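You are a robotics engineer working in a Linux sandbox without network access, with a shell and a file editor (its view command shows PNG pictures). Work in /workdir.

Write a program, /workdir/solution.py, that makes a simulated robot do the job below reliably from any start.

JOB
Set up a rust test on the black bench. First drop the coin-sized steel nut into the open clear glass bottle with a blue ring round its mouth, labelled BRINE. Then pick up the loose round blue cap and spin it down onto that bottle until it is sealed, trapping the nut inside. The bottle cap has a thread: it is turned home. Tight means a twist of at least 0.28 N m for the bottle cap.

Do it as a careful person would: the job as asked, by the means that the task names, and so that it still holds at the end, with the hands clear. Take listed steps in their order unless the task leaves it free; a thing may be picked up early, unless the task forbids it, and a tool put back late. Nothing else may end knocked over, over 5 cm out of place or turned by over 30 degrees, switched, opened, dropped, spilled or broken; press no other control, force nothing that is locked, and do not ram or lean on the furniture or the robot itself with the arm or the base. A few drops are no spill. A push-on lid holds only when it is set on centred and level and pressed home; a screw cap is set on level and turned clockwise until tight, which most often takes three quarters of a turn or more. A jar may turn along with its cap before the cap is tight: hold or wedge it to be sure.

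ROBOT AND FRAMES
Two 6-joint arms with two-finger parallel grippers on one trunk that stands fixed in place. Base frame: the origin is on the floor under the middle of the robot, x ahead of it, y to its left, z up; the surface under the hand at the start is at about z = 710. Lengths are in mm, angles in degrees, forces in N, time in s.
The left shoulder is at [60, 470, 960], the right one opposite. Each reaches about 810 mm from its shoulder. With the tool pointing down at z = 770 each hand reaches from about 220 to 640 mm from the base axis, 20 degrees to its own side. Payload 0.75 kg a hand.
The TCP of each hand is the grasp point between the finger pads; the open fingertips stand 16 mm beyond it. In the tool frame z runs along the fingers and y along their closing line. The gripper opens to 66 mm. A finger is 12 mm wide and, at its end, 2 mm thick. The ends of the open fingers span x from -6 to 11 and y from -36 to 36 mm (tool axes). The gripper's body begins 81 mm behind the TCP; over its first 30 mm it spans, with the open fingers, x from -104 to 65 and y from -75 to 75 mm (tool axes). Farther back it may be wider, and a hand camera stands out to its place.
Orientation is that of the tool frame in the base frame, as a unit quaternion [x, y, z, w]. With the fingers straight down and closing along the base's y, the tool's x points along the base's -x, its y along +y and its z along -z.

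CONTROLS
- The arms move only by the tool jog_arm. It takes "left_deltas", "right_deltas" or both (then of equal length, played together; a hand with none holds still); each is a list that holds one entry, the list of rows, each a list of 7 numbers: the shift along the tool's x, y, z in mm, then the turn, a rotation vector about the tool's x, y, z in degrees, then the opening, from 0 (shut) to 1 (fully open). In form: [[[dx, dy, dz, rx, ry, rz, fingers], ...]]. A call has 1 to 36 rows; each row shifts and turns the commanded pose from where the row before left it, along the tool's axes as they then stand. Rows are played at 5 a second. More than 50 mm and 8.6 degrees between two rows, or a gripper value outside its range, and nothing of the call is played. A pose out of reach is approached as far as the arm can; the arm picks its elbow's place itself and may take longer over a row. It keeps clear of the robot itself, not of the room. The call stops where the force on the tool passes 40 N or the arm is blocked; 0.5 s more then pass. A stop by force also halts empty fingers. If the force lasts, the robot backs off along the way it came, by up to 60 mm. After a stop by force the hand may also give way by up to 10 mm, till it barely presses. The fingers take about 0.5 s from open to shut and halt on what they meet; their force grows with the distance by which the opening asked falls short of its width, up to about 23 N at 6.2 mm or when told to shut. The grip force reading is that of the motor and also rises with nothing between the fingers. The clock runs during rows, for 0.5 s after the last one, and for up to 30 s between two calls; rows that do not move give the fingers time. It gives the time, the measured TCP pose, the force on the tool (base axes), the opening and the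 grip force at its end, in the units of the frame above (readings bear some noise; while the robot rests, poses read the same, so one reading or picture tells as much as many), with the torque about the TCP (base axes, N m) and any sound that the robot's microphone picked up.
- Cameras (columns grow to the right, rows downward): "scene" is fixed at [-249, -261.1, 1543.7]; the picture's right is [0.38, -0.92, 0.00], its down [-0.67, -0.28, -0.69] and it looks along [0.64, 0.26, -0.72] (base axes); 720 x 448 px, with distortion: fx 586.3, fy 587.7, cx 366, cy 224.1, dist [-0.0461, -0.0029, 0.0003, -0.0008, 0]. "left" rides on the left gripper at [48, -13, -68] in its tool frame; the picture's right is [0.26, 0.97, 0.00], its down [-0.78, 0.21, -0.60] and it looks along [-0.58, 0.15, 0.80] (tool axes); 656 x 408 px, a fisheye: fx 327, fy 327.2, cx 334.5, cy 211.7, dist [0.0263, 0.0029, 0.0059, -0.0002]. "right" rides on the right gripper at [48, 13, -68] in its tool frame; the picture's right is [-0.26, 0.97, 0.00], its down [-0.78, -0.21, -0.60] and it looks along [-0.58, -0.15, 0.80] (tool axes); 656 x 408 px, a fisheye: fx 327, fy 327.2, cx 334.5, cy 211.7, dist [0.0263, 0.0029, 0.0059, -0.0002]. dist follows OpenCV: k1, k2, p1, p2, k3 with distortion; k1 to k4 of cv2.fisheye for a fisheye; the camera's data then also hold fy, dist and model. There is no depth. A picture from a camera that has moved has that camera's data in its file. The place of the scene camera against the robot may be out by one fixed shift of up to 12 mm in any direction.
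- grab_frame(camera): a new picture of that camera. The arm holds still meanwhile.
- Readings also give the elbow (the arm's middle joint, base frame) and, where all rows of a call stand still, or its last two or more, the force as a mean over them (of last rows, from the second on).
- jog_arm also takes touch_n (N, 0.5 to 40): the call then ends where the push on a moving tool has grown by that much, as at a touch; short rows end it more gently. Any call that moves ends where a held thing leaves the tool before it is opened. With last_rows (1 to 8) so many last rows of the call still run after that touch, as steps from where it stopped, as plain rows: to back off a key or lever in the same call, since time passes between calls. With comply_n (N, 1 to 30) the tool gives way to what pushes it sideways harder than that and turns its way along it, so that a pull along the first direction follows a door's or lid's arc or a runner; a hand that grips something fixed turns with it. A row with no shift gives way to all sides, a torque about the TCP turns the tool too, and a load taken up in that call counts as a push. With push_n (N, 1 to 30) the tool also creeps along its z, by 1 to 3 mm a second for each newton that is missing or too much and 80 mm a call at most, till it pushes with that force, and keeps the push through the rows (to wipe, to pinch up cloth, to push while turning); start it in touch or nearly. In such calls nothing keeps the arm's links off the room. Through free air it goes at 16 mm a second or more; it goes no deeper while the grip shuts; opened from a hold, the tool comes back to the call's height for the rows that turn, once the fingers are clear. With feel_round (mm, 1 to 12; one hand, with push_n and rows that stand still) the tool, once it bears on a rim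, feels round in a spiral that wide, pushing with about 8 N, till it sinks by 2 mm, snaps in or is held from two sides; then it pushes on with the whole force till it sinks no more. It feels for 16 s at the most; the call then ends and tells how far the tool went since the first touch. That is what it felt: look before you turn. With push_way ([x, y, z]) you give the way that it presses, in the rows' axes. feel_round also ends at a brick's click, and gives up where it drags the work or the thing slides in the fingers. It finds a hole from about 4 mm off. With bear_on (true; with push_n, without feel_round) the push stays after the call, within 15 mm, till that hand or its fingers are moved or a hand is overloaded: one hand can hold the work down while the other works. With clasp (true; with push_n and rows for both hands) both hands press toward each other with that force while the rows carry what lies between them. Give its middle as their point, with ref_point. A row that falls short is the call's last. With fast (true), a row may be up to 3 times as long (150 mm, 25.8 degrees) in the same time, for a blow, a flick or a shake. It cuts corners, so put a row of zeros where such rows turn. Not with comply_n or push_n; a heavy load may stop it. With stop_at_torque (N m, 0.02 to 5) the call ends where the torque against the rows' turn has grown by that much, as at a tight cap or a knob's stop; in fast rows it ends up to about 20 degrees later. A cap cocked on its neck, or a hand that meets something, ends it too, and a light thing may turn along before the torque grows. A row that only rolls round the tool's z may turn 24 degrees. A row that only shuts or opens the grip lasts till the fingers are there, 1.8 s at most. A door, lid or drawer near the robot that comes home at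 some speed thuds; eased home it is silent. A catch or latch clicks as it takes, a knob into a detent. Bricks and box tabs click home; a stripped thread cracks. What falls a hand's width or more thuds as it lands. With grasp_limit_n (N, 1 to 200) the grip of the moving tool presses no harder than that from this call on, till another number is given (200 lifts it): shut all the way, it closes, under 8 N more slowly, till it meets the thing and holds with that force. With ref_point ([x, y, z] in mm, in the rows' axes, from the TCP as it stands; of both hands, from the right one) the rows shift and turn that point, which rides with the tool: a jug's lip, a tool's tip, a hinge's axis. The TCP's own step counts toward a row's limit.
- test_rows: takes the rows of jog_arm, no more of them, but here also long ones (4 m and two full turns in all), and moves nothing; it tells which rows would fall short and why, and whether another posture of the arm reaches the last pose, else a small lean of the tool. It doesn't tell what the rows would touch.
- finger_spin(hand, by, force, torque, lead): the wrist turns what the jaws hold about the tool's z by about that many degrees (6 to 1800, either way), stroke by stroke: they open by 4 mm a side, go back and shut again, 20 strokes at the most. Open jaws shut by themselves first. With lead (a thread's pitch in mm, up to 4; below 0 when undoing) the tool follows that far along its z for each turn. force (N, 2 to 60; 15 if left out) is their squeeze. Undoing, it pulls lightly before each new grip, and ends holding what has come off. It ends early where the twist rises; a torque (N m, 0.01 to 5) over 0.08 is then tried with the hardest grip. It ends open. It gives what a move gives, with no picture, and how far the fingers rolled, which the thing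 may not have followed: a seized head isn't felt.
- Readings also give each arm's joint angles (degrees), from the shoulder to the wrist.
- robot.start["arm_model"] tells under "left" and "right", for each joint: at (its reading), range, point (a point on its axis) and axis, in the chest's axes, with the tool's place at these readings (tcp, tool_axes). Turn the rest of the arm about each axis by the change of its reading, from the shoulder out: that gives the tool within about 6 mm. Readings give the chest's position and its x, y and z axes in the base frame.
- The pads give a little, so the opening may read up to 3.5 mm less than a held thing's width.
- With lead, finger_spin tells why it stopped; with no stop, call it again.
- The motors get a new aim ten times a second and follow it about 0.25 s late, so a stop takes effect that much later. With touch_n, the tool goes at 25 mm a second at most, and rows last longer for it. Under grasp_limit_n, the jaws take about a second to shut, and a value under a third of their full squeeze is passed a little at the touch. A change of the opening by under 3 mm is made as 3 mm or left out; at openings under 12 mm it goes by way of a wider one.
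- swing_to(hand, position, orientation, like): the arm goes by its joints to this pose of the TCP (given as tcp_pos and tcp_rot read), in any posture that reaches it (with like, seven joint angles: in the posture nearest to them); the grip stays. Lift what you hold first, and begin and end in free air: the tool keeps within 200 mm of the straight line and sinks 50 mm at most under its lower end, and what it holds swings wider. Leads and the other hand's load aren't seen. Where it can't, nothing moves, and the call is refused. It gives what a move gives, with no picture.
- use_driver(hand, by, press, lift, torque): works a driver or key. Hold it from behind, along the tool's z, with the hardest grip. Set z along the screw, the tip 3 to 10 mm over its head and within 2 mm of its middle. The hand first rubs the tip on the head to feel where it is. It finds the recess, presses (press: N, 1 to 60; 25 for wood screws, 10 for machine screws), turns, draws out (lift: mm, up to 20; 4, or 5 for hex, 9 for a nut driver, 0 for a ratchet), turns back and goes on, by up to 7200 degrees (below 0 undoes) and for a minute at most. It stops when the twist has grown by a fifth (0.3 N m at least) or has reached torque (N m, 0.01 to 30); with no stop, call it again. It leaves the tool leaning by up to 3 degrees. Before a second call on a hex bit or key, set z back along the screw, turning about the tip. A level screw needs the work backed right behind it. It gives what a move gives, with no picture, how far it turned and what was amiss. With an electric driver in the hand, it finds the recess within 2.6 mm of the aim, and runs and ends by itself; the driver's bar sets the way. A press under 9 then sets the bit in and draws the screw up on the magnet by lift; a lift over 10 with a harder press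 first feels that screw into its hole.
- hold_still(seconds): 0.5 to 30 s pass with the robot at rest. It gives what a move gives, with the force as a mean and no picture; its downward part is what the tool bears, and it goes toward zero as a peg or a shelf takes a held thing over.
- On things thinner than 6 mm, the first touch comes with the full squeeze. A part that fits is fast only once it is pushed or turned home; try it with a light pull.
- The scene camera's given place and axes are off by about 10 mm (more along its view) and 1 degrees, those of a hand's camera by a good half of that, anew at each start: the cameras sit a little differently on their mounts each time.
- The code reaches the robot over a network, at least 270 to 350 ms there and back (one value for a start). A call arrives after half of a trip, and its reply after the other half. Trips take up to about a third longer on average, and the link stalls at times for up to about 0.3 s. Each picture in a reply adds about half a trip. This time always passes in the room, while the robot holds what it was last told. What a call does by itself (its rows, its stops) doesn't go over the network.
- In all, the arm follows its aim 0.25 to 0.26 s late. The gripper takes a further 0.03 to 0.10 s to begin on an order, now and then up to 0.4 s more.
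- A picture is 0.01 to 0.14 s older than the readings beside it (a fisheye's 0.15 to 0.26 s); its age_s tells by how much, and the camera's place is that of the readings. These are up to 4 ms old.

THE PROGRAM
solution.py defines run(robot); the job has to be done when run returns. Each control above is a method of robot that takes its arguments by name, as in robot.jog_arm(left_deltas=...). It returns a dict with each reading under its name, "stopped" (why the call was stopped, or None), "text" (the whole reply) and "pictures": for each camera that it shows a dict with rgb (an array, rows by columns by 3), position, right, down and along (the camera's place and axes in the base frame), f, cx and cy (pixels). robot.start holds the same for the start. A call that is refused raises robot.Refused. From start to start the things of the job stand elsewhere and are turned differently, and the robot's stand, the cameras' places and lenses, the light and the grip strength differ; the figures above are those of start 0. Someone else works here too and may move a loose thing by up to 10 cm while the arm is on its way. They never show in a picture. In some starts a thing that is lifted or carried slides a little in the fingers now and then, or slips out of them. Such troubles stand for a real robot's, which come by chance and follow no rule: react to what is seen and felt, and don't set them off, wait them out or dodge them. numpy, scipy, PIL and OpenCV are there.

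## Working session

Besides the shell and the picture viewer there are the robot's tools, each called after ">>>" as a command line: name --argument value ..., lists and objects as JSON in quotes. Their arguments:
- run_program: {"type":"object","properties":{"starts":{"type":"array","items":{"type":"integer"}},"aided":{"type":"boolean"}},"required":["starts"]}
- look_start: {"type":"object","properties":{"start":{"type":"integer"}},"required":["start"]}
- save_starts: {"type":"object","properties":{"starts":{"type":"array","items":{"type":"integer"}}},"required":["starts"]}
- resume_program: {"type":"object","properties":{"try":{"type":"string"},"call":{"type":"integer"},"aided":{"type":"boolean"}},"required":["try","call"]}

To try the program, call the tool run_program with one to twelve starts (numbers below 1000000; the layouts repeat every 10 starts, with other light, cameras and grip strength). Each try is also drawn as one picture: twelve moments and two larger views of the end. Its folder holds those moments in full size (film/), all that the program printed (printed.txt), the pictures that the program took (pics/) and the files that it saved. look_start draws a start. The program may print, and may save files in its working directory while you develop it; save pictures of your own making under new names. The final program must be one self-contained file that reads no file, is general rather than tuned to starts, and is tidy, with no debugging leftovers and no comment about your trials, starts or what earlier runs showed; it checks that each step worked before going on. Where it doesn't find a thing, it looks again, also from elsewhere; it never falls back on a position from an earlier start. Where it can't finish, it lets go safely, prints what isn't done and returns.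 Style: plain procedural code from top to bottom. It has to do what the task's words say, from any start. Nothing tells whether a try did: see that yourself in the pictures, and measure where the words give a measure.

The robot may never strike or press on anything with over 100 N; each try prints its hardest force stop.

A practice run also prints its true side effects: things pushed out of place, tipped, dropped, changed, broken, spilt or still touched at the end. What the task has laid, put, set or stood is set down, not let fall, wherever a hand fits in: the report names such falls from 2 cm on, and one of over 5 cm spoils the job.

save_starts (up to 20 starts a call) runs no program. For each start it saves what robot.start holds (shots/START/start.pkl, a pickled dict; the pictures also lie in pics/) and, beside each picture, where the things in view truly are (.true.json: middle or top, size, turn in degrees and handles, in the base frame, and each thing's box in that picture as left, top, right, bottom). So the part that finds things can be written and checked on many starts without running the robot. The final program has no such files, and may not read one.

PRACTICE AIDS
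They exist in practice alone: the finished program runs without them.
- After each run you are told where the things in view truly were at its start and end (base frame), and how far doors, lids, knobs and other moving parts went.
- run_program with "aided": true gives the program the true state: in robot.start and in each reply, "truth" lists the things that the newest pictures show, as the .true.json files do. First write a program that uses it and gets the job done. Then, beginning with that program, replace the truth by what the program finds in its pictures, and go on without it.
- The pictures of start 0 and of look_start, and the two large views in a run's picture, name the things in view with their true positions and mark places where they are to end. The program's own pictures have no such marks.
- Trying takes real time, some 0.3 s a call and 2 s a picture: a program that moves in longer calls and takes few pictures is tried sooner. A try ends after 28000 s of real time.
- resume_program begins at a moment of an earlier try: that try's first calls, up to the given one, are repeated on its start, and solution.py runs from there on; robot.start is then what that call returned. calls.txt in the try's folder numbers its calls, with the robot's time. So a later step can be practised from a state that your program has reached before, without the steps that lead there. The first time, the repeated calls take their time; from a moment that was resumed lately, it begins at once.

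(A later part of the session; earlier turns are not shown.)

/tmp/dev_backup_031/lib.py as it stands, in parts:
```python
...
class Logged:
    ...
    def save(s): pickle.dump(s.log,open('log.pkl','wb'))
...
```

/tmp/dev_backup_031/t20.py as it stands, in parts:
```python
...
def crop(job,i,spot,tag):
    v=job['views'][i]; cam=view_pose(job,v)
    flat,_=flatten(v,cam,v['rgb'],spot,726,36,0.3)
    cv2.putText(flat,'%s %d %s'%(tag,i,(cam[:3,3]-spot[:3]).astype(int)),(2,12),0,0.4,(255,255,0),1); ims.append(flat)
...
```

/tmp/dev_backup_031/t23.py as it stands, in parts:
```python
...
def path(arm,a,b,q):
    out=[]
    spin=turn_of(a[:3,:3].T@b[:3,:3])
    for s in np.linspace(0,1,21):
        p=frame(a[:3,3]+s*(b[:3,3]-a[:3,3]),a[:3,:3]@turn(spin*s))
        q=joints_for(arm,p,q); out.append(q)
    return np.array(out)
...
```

```bash
cd /workdir && python3 dev/t30.py runs/051_start* 2>&1 | tail -12; for s in 416 419; do echo $s; tail -48 runs/051_start$s/calls.txt | awk '{printf "%s:%.1f%s ", $1,$2-p,substr($4,1,1); p=$2} END {print ""}'; done
```

```text
416
263:573.1j 264:2.2j 265:2.3j 266:1.9j 267:2.4j 268:1.9j 269:2.2j 270:2.4j 271:4.3j 272:1.4h 273:0.3g 274:3.1j 275:2.2j 276:3.3j 277:1.5j 278:1.4j 279:1.6j 280:1.5j 281:1.8j 282:2.5j 283:2.2j 284:2.3j 285:2.4j 286:2.3j 287:1.8j 288:1.9j 289:2.4j 290:1.8j 291:2.3j 292:2.4j 293:1.9j 294:2.2j 295:7.0j 296:1.7j 297:2.9j 298:1.7j 299:2.6j 300:2.5j 301:3.9j 302:3.4j 303:3.7s 304:6.5j 305:2.6j 306:1.5h 307:0.3g 308:2.9j 309:6.3j 310:1.7j 
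419
247:521.6j 248:1.7j 249:1.5j 250:1.8j 251:2.4j 252:2.2j 253:2.3j 254:2.2j 255:2.2j 256:2.2j 257:2.3j 258:2.2j 259:2.3j 260:2.2j 261:2.3j 262:2.2j 263:2.3j 264:2.2j 265:2.2j 266:1.8j 267:1.7j 268:2.3j 269:1.9j 270:2.0j 271:2.4j 272:1.9j 273:2.5j 274:6.0j 275:1.7j 276:2.8j 277:1.8j 278:2.7j 279:2.2j 280:3.9j 281:3.4j 282:3.7s 283:6.4j 284:2.4j 285:1.4h 286:1.5h 287:1.4h 288:1.4h 289:1.4h 290:1.5h 291:0.2g 292:2.9j 293:6.2j 294:1.7j 
```

View /workdir/pics/m_nut.png

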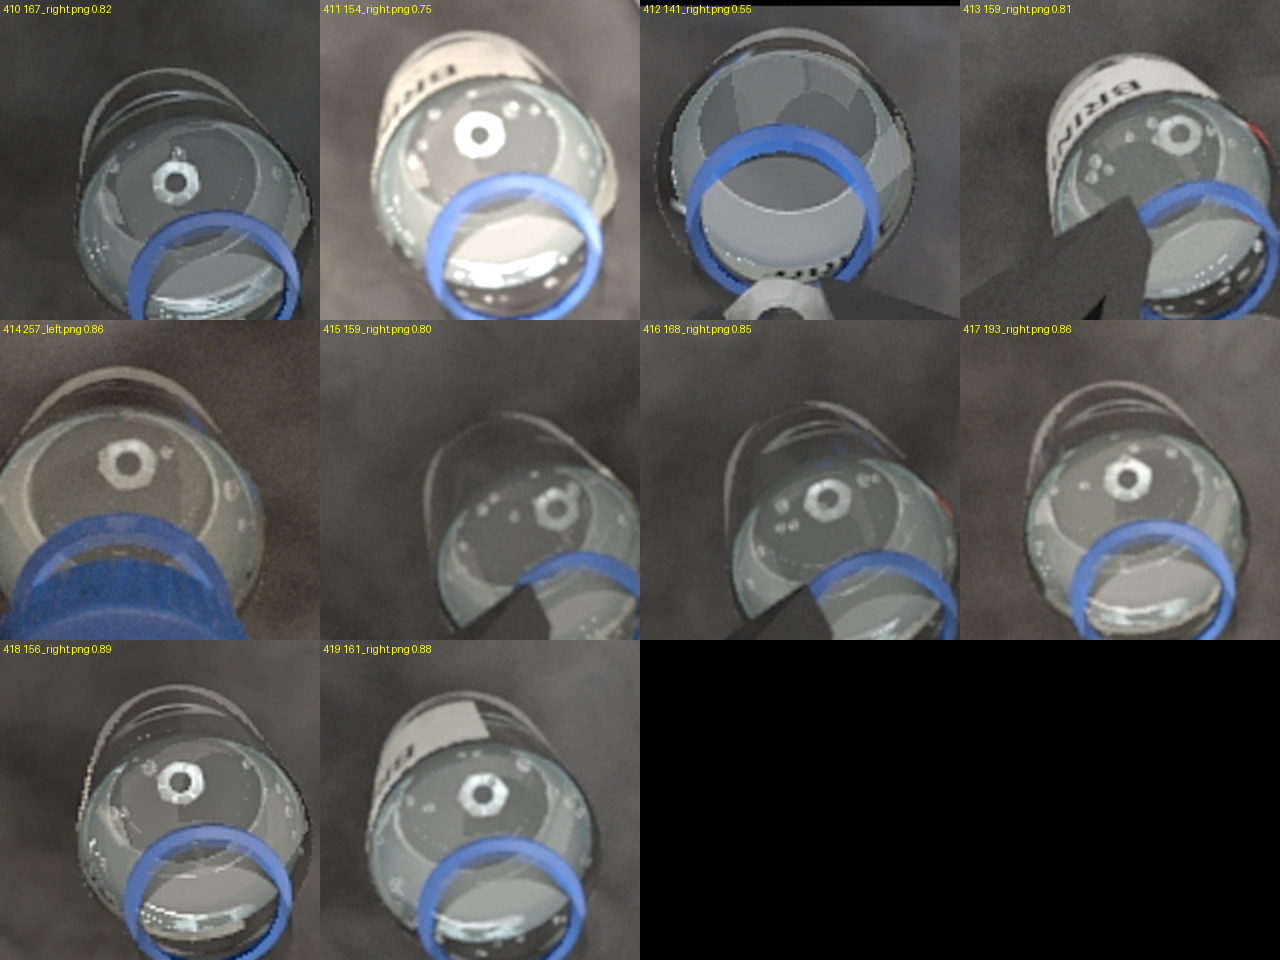

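View /workdir/runs/051_start412/film.png

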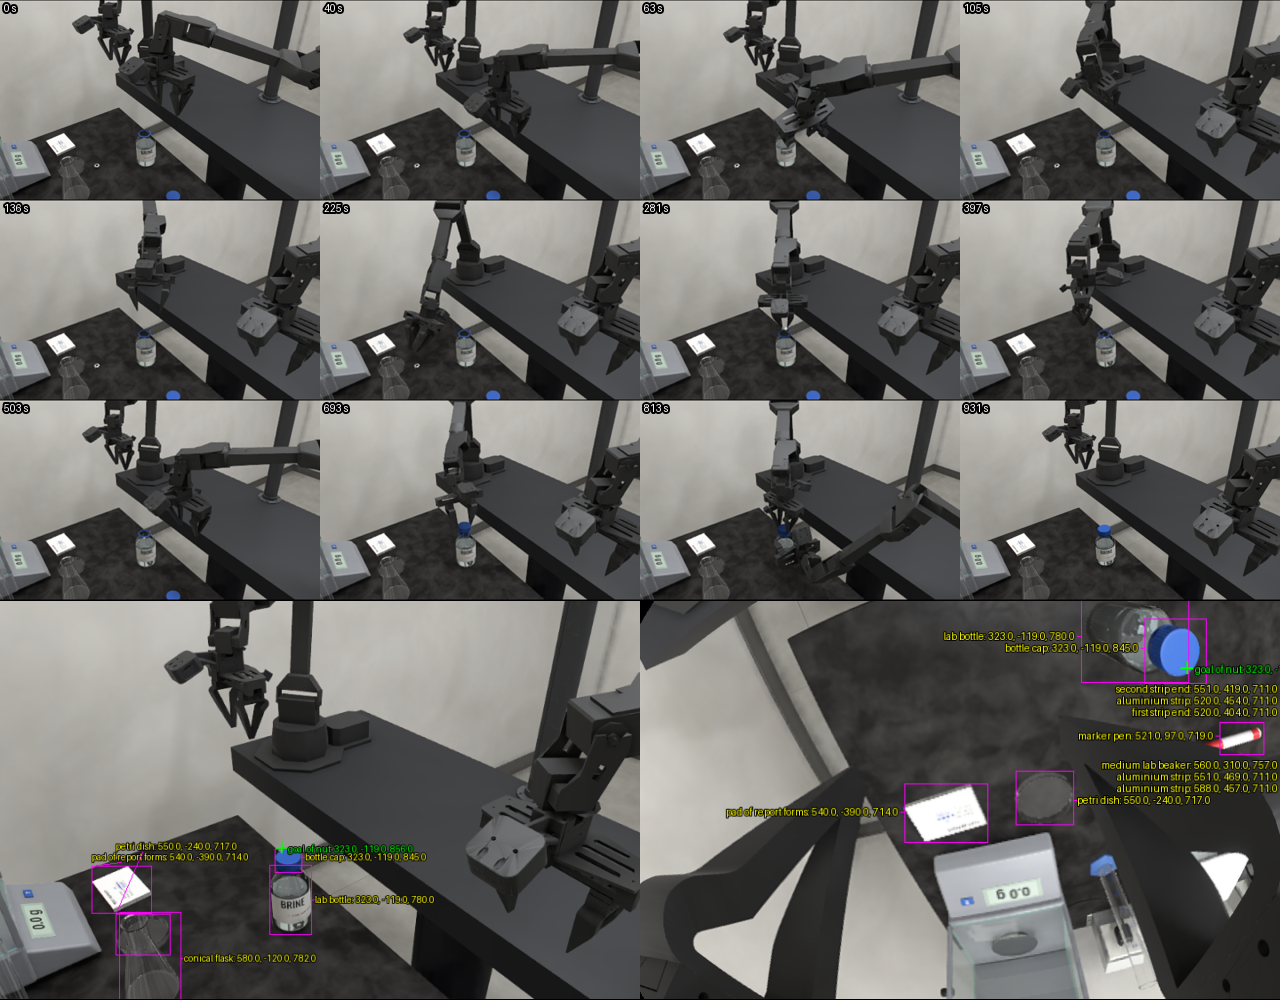

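```bash
cd /workdir && python3 - <<'EOF'
import glob,os
from PIL import Image,ImageDraw
import numpy as np
fs=[f for f in sorted(glob.glob('runs/051_start412/pics/*.png')) if int(os.path.basename(f)[:3])>141][:5]
print(fs)
m=Image.new('RGB',(1312,408))
for i,f in enumerate(fs[1:3]):
    a=np.array(Image.open(f).convert('RGB').crop((164,0,492,204)).resize((656,408),Image.BICUBIC))/255.
    im=Image.fromarray((a**0.7*255).astype('uint8')); ImageDraw.Draw(im).text((4,4),os.path.basename(f),fill='yellow')
    m.paste(im,(656*i,0))
m.save('pics/m_412.png')
EOF
cat > solution.py <<'EOF'
def run(robot):
    s=robot.start
    print('tight',[(h,s[h+'_moment'],s[h+'_gripper_width'],s[h+'_joint angles'][-1]) for h in ('left','right')])
    h='left' if s['left_gripper_width']<50 else 'right'
    s=robot.jog_arm(**{h+'_deltas':[[[0,0,0,0,0,0,58/66]]*4]})
    for i in range(2):
        s=robot.jog_arm(**{h+'_deltas':[[[0,0,0,0,0,2,58/66]]*3+[[0,0,0,0,0,0,58/66]]]})
        print('empty',[(k,s[k+'_moment'],s[k+'_gripper_width']) for k in ('left','right')])
EOF
```

```text
['runs/051_start412/pics/146_right.png', 'runs/051_start412/pics/153_right.png', 'runs/051_start412/pics/157_right.png', 'runs/051_start412/pics/162_right.png', 'runs/051_start412/pics/167_right.png']
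```

>>> resume_program --try "051_start416" --call 288

```text
start 416: the program ran to its end; ended at 631 s after 3 calls; force stops 0; side effects: reagent is still touched; picture: runs/052_start416/film.png
truly, at the start (base frame, mm): nut middle [450.0, -185.0, 714.0], turned 142.0 degrees; lab bottle middle [432.0, 16.0, 780.0], turned 75.0 degrees; bottle cap middle [350.0, 120.0, 718.0], turned -90.0 degrees; marker pen middle [521.0, 147.0, 719.0], turned -176.0 degrees; conical flask middle [580.0, -70.0, 782.0], turned -90.0 degrees; marker cap middle [526.0, 96.0, 718.0], turned -176.0 degrees; petri dish middle [550.0, -190.0, 717.0], turned -90.0 degrees; stirrer plate heat dial middle [623.0, 145.0, 760.0], turned to 270.0 degrees (shut 270.0, open 0.0); stirrer plate stir dial middle [623.0, 55.0, 760.0], turned to 0.0 degrees (shut 0.0, open 180.0); medium lab beaker middle [560.0, 360.0, 757.0], turned -80.0 degrees; small lab beaker middle [611.0, 271.0, 748.0], turned -120.0 degrees; pad of report forms middle [540.0, -340.0, 714.0], turned -85.0 degrees
truly, at the end (base frame, mm): nut middle [434.0, 17.0, 718.0], turned 41.0 degrees; lab bottle middle [429.0, 14.0, 780.0], turned 66.0 degrees; bottle cap middle [429.0, 14.0, 846.0], turned 50.0 degrees; marker cap middle [526.0, 96.0, 718.0], turned -176.0 degrees; conical flask middle [580.0, -70.0, 782.0], turned -90.0 degrees; marker pen middle [521.0, 147.0, 719.0], turned -176.0 degrees; stirrer plate stir dial middle [623.0, 55.0, 760.0], turned to 0.0 degrees (shut 0.0, open 180.0); stirrer plate heat dial middle [623.0, 145.0, 760.0], turned to 270.0 degrees (shut 270.0, open 0.0); petri dish middle [550.0, -190.0, 717.0], turned -90.0 degrees; small lab beaker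 middle [611.0, 271.0, 748.0], turned -120.0 degrees; measuring cylinder middle [750.0, -90.0, 835.0], turned -90.0 degrees; stirrer plate middle [765.0, 100.0, 760.0], turned -90.0 degrees; medium lab beaker middle [560.0, 360.0, 757.0], turned -80.0 degrees; pad of report forms middle [540.0, -340.0, 714.0], turned -85.0 degrees
truly, parts that move: stirrer plate heat dial turns from 270 (shut) to 0 (open) degrees: 270 at the start, 270 to 270 on the way, 270 at the end; stirrer plate stir dial turns from 0 (shut) to 180 (open) degrees: 0 at the start, 0 to 0 on the way, 0 at the end; first strip end turns from 0 (shut) to 90 (open) degrees: 0 at the start, 0 to 0 on the way, 0 at the end; second strip end turns from 0 (shut) to 90 (open) degrees: 0 at the start, 0 to 0 on the way, 0 at the end; third strip end turns from 0 (shut) to 90 (open) degrees: 0 at the start, 0 to 0 on the way, 0 at the end; lab balance tare button slides from 0 (shut) to 2 (open) mm: -0 at the start, -0 to -0 on the way, -0 at the end
tight [('left', [-0.13, -0.53, 0.53], 40.0, -49.8), ('right', [0.14, -0.25, -0.23], 62.5, 7.5)]
empty [('left', [-0.1, 0.04, 0.04], 58.1), ('right', [0.15, -0.13, -0.02], 62.5)]
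empty [('left', [0.28, 0.2, -0.01], 58.1), ('right', [0.15, -0.15, 0.01], 62.5)]
```

```bash
cd /workdir && cp dev/final_044.py solution.py && echo restored
```

```text
restored
```

View /workdir/pics/m_412.png

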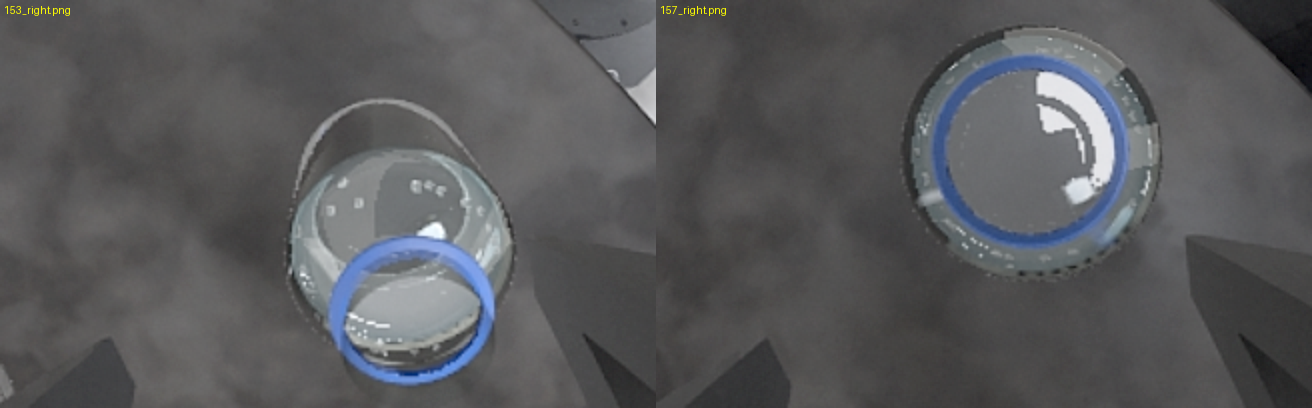

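```bash
cd /workdir && cat > solution.py <<'EOF'
import numpy as np
from scipy.spatial.transform import Rotation as R
def run(robot):
    s=robot.start
    Rm=R.from_quat(s['left_tcp_rot']).as_matrix()
    ax=Rm.T@np.array([0,0,-1.0]); print('lean',round(float(np.degrees(np.arccos(ax[2]))),1))
    def show(tag,s):
        T={t['name']:t for t in robot.grab_frame(camera='left')['truth']}
        z=R.from_quat(s['left_tcp_rot']).as_matrix()[:,2]
        print(tag,T['bottle cap']['yaw']-T['lab bottle']['yaw'],'L %.2f roll %.2f R %.2f'%(s['left_moment'][2],-z@np.array(s['left_moment']),s['right_moment'][2]),s['left_gripper_width'])
    show('at',s)
    for d in [3]*3+[-5]*9+[4]*11:
        rows=[[0,0,0,*(ax*d/2).tolist(),0]]*2+[[0]*7]
        s=robot.jog_arm(left_deltas=[rows],ref_point=[0,0,9]); show('%+d'%d,s)
EOF
```

```text
(no output)
```

>>> resume_program --try "051_start416" --call 288 --aided true

```text
start 416: the program ran to its end; ended at 676 s after 47 calls; force stops 0; side effects: reagent is still touched; reagent/cap is still touched; picture: runs/053_start416/film.png
truly, at the start (base frame, mm): nut middle [450.0, -185.0, 714.0], turned 142.0 degrees; lab bottle middle [432.0, 16.0, 780.0], turned 75.0 degrees; bottle cap middle [350.0, 120.0, 718.0], turned -90.0 degrees; marker pen middle [521.0, 147.0, 719.0], turned -176.0 degrees; conical flask middle [580.0, -70.0, 782.0], turned -90.0 degrees; marker cap middle [526.0, 96.0, 718.0], turned -176.0 degrees; petri dish middle [550.0, -190.0, 717.0], turned -90.0 degrees; stirrer plate heat dial middle [623.0, 145.0, 760.0], turned to 270.0 degrees (shut 270.0, open 0.0); stirrer plate stir dial middle [623.0, 55.0, 760.0], turned to 0.0 degrees (shut 0.0, open 180.0); medium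 lab beaker middle [560.0, 360.0, 757.0], turned -80.0 degrees; small lab beaker middle [611.0, 271.0, 748.0], turned -120.0 degrees; pad of report forms middle [540.0, -340.0, 714.0], turned -85.0 degrees
truly, at the end (base frame, mm): lab bottle middle [429.0, 10.0, 781.0], turned 72.0 degrees; bottle cap middle [430.0, 9.0, 846.0], turned 60.0 degrees; marker cap middle [526.0, 96.0, 718.0], turned -176.0 degrees; conical flask middle [580.0, -70.0, 782.0], turned -90.0 degrees; marker pen middle [521.0, 147.0, 719.0], turned -176.0 degrees; stirrer plate stir dial middle [623.0, 55.0, 760.0], turned to 0.0 degrees (shut 0.0, open 180.0); stirrer plate heat dial middle [623.0, 145.0, 760.0], turned to 270.0 degrees (shut 270.0, open 0.0); petri dish middle [550.0, -190.0, 717.0], turned -90.0 degrees; small lab beaker middle [611.0, 271.0, 748.0], turned -120.0 degrees; measuring cylinder middle [750.0, -90.0, 835.0], turned -90.0 degrees; stirrer plate middle [765.0, 100.0, 760.0], turned -90.0 degrees; medium lab beaker middle [560.0, 360.0, 757.0], turned -80.0 degrees; pad of report forms middle [540.0, -340.0, 714.0], turned -85.0 degrees
truly, parts that move: stirrer plate heat dial turns from 270 (shut) to 0 (open) degrees: 270 at the start, 270 to 270 on the way, 270 at the end; stirrer plate stir dial turns from 0 (shut) to 180 (open) degrees: 0 at the start, 0 to 0 on the way, 0 at the end; lab balance tare button slides from 0 (shut) to 2 (open) mm: -0 at the start, -0 to -0 on the way, -0 at the end
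lean 15.6
at -16.0 L 0.53 roll 0.37 R -0.23 40.0
+3 -16.0 L 0.59 roll 0.43 R -0.27 40.0
+3 -16.0 L 0.44 roll 0.32 R -0.32 40.0
+3 -17.0 L 0.60 roll 0.47 R -0.31 40.0
-5 -16.0 L -0.55 roll -0.41 R 0.20 40.0
-5 -16.0 L -0.35 roll -0.21 R 0.14 39.2
-5 -16.0 L -0.44 roll -0.30 R 0.18 38.5
-5 -15.0 L -0.55 roll -0.36 R 0.15 37.7
-5 -15.0 L -0.51 roll -0.35 R 0.17 37.4
-5 -15.0 L -0.52 roll -0.40 R 0.13 37.4
-5 -15.0 L -0.41 roll -0.27 R 0.24 36.3
-5 -11.0 L -0.46 roll -0.30 R 0.22 36.3
-5 -11.0 L -0.31 roll -0.20 R 0.17 34.4
+4 -11.0 L 0.16 roll 0.14 R -0.17 33.7
+4 -11.0 L 0.27 roll 0.19 R -0.39 32.9
+4 -12.0 L -0.09 roll -0.06 R -0.04 30.7
+4 -12.0 L 0.07 roll 0.00 R -0.13 28.5
+4 -12.0 L -0.02 roll 0.06 R 0.00 26.6
+4 -11.0 L 0.04 roll -0.00 R 0.02 0.0
+4 -11.0 L 0.01 roll -0.06 R -0.07 0.0
+4 -12.0 L 0.08 roll 0.04 R 0.01 0.0
+4 -12.0 L 0.06 roll -0.02 R -0.13 0.0
+4 -12.0 L 0.03 roll -0.01 R 0.09 0.0
+4 -12.0 L 0.09 roll 0.01 R 0.04 0.0
```

```bash
cd /workdir && cp dev/final_044.py solution.py && echo restored
```

```text
restored
```

```bash
cd /workdir && cat > dev/t42.py <<'EOF'
import glob,pickle,numpy as np,sys
from scipy.spatial.transform import Rotation as R
for f in sys.argv[1:]:
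    log=pickle.load(open(f+'/log.pkl','rb'))
    rows=[]
    for i,(n,k,o) in enumerate(log):
        if n!='jog_arm': continue
        h='left' if 'left_deltas' in k else 'right'; g='right' if h=='left' else 'left'
        if 46<o[g+'_gripper_width']<64.5 and o[g+'_grip_force']>10 and 36<o[h+'_gripper_width']<44:
            r=np.array(k[h+'_deltas'][0]); 
            if abs(r[:,5].sum())<2: continue
            z=R.from_quat(o[h+'_tcp_rot']).as_matrix()[:,2]; M=np.array(o[h+'_moment'])
            rows.append((r[:,5].sum(),np.degrees(np.arccos(-z[2])),M[2],-z@M,-o[g+'_moment'][2]))
    if not rows: continue
    a=np.array(rows); T={}
    for n,k,o in log:
        for t in o.get('truth',[]) or []: T[t['name']]=t
    rel=(T['bottle cap']['yaw']-T['lab bottle']['yaw']+180)%360-180
    print(f.split('/')[-1],'lean %2.0f rel %4.0f'%(a[-1,1],rel),'free Mz %.2f roll %.2f'%tuple(np.median(a[:8,2:4],0)),'| last',' '.join('%d/%d/%d'%tuple(np.round(100*x)) for x in a[-5:,2:]))
EOF
python3 dev/t42.py runs/035_start* runs/045_start303 runs/03[01]_start* runs/029_start1[56] 2>&1 | cut -c1-150
```

```text
035_start106 lean 16 rel  -19 free Mz 0.06 roll -0.00 | last 7/6/11 6/8/-6 9/14/-3 48/44/26 60/55/37
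035_start12 lean  3 rel -137 free Mz 0.14 roll 0.13 | last 3/4/-2 4/6/-1 6/7/2 27/29/11 56/55/28
035_start17 lean  1 rel -144 free Mz 0.11 roll 0.12 | last 16/15/8 38/38/23 51/50/35 39/38/25 64/63/47
035_start19 lean  3 rel   83 free Mz 0.10 roll 0.09 | last 13/13/6 10/10/5 14/12/4 37/36/15 56/54/30
035_start24 lean  5 rel  167 free Mz 0.13 roll 0.14 | last 14/13/-11 8/11/-17 43/42/11 53/52/10 60/60/28
035_start25 lean 27 rel  -46 free Mz 0.14 roll -0.09 | last 16/-6/-1 13/-14/7 33/7/24 52/32/36 61/41/39
045_start303 lean  3 rel  161 free Mz 0.07 roll 0.08 | last 12/11/-6 12/10/-9 4/6/3 39/41/26 63/62/45
Traceback (most recent call last):
  File "/workdir/dev/t42.py", line 4, in <module>
    log=pickle.load(open(f+'/log.pkl','rb'))
                    ~~~~^^^^^^^^^^^^^^^^^^^
FileNotFoundError: [Errno 2] No such file or directory: 'runs/030_start35/log.pkl'
```

```bash
cd /workdir && cmp solution.py dev/final_044.py && cmp solution.py runs/051_start419/solution.py && python3 -m py_compile solution.py && echo "final = tested" && grep -nE "open\(|pickle|truth|say\(|dump\(|mark\(" solution.py | wc -l
```

```text
final = tested
0
```

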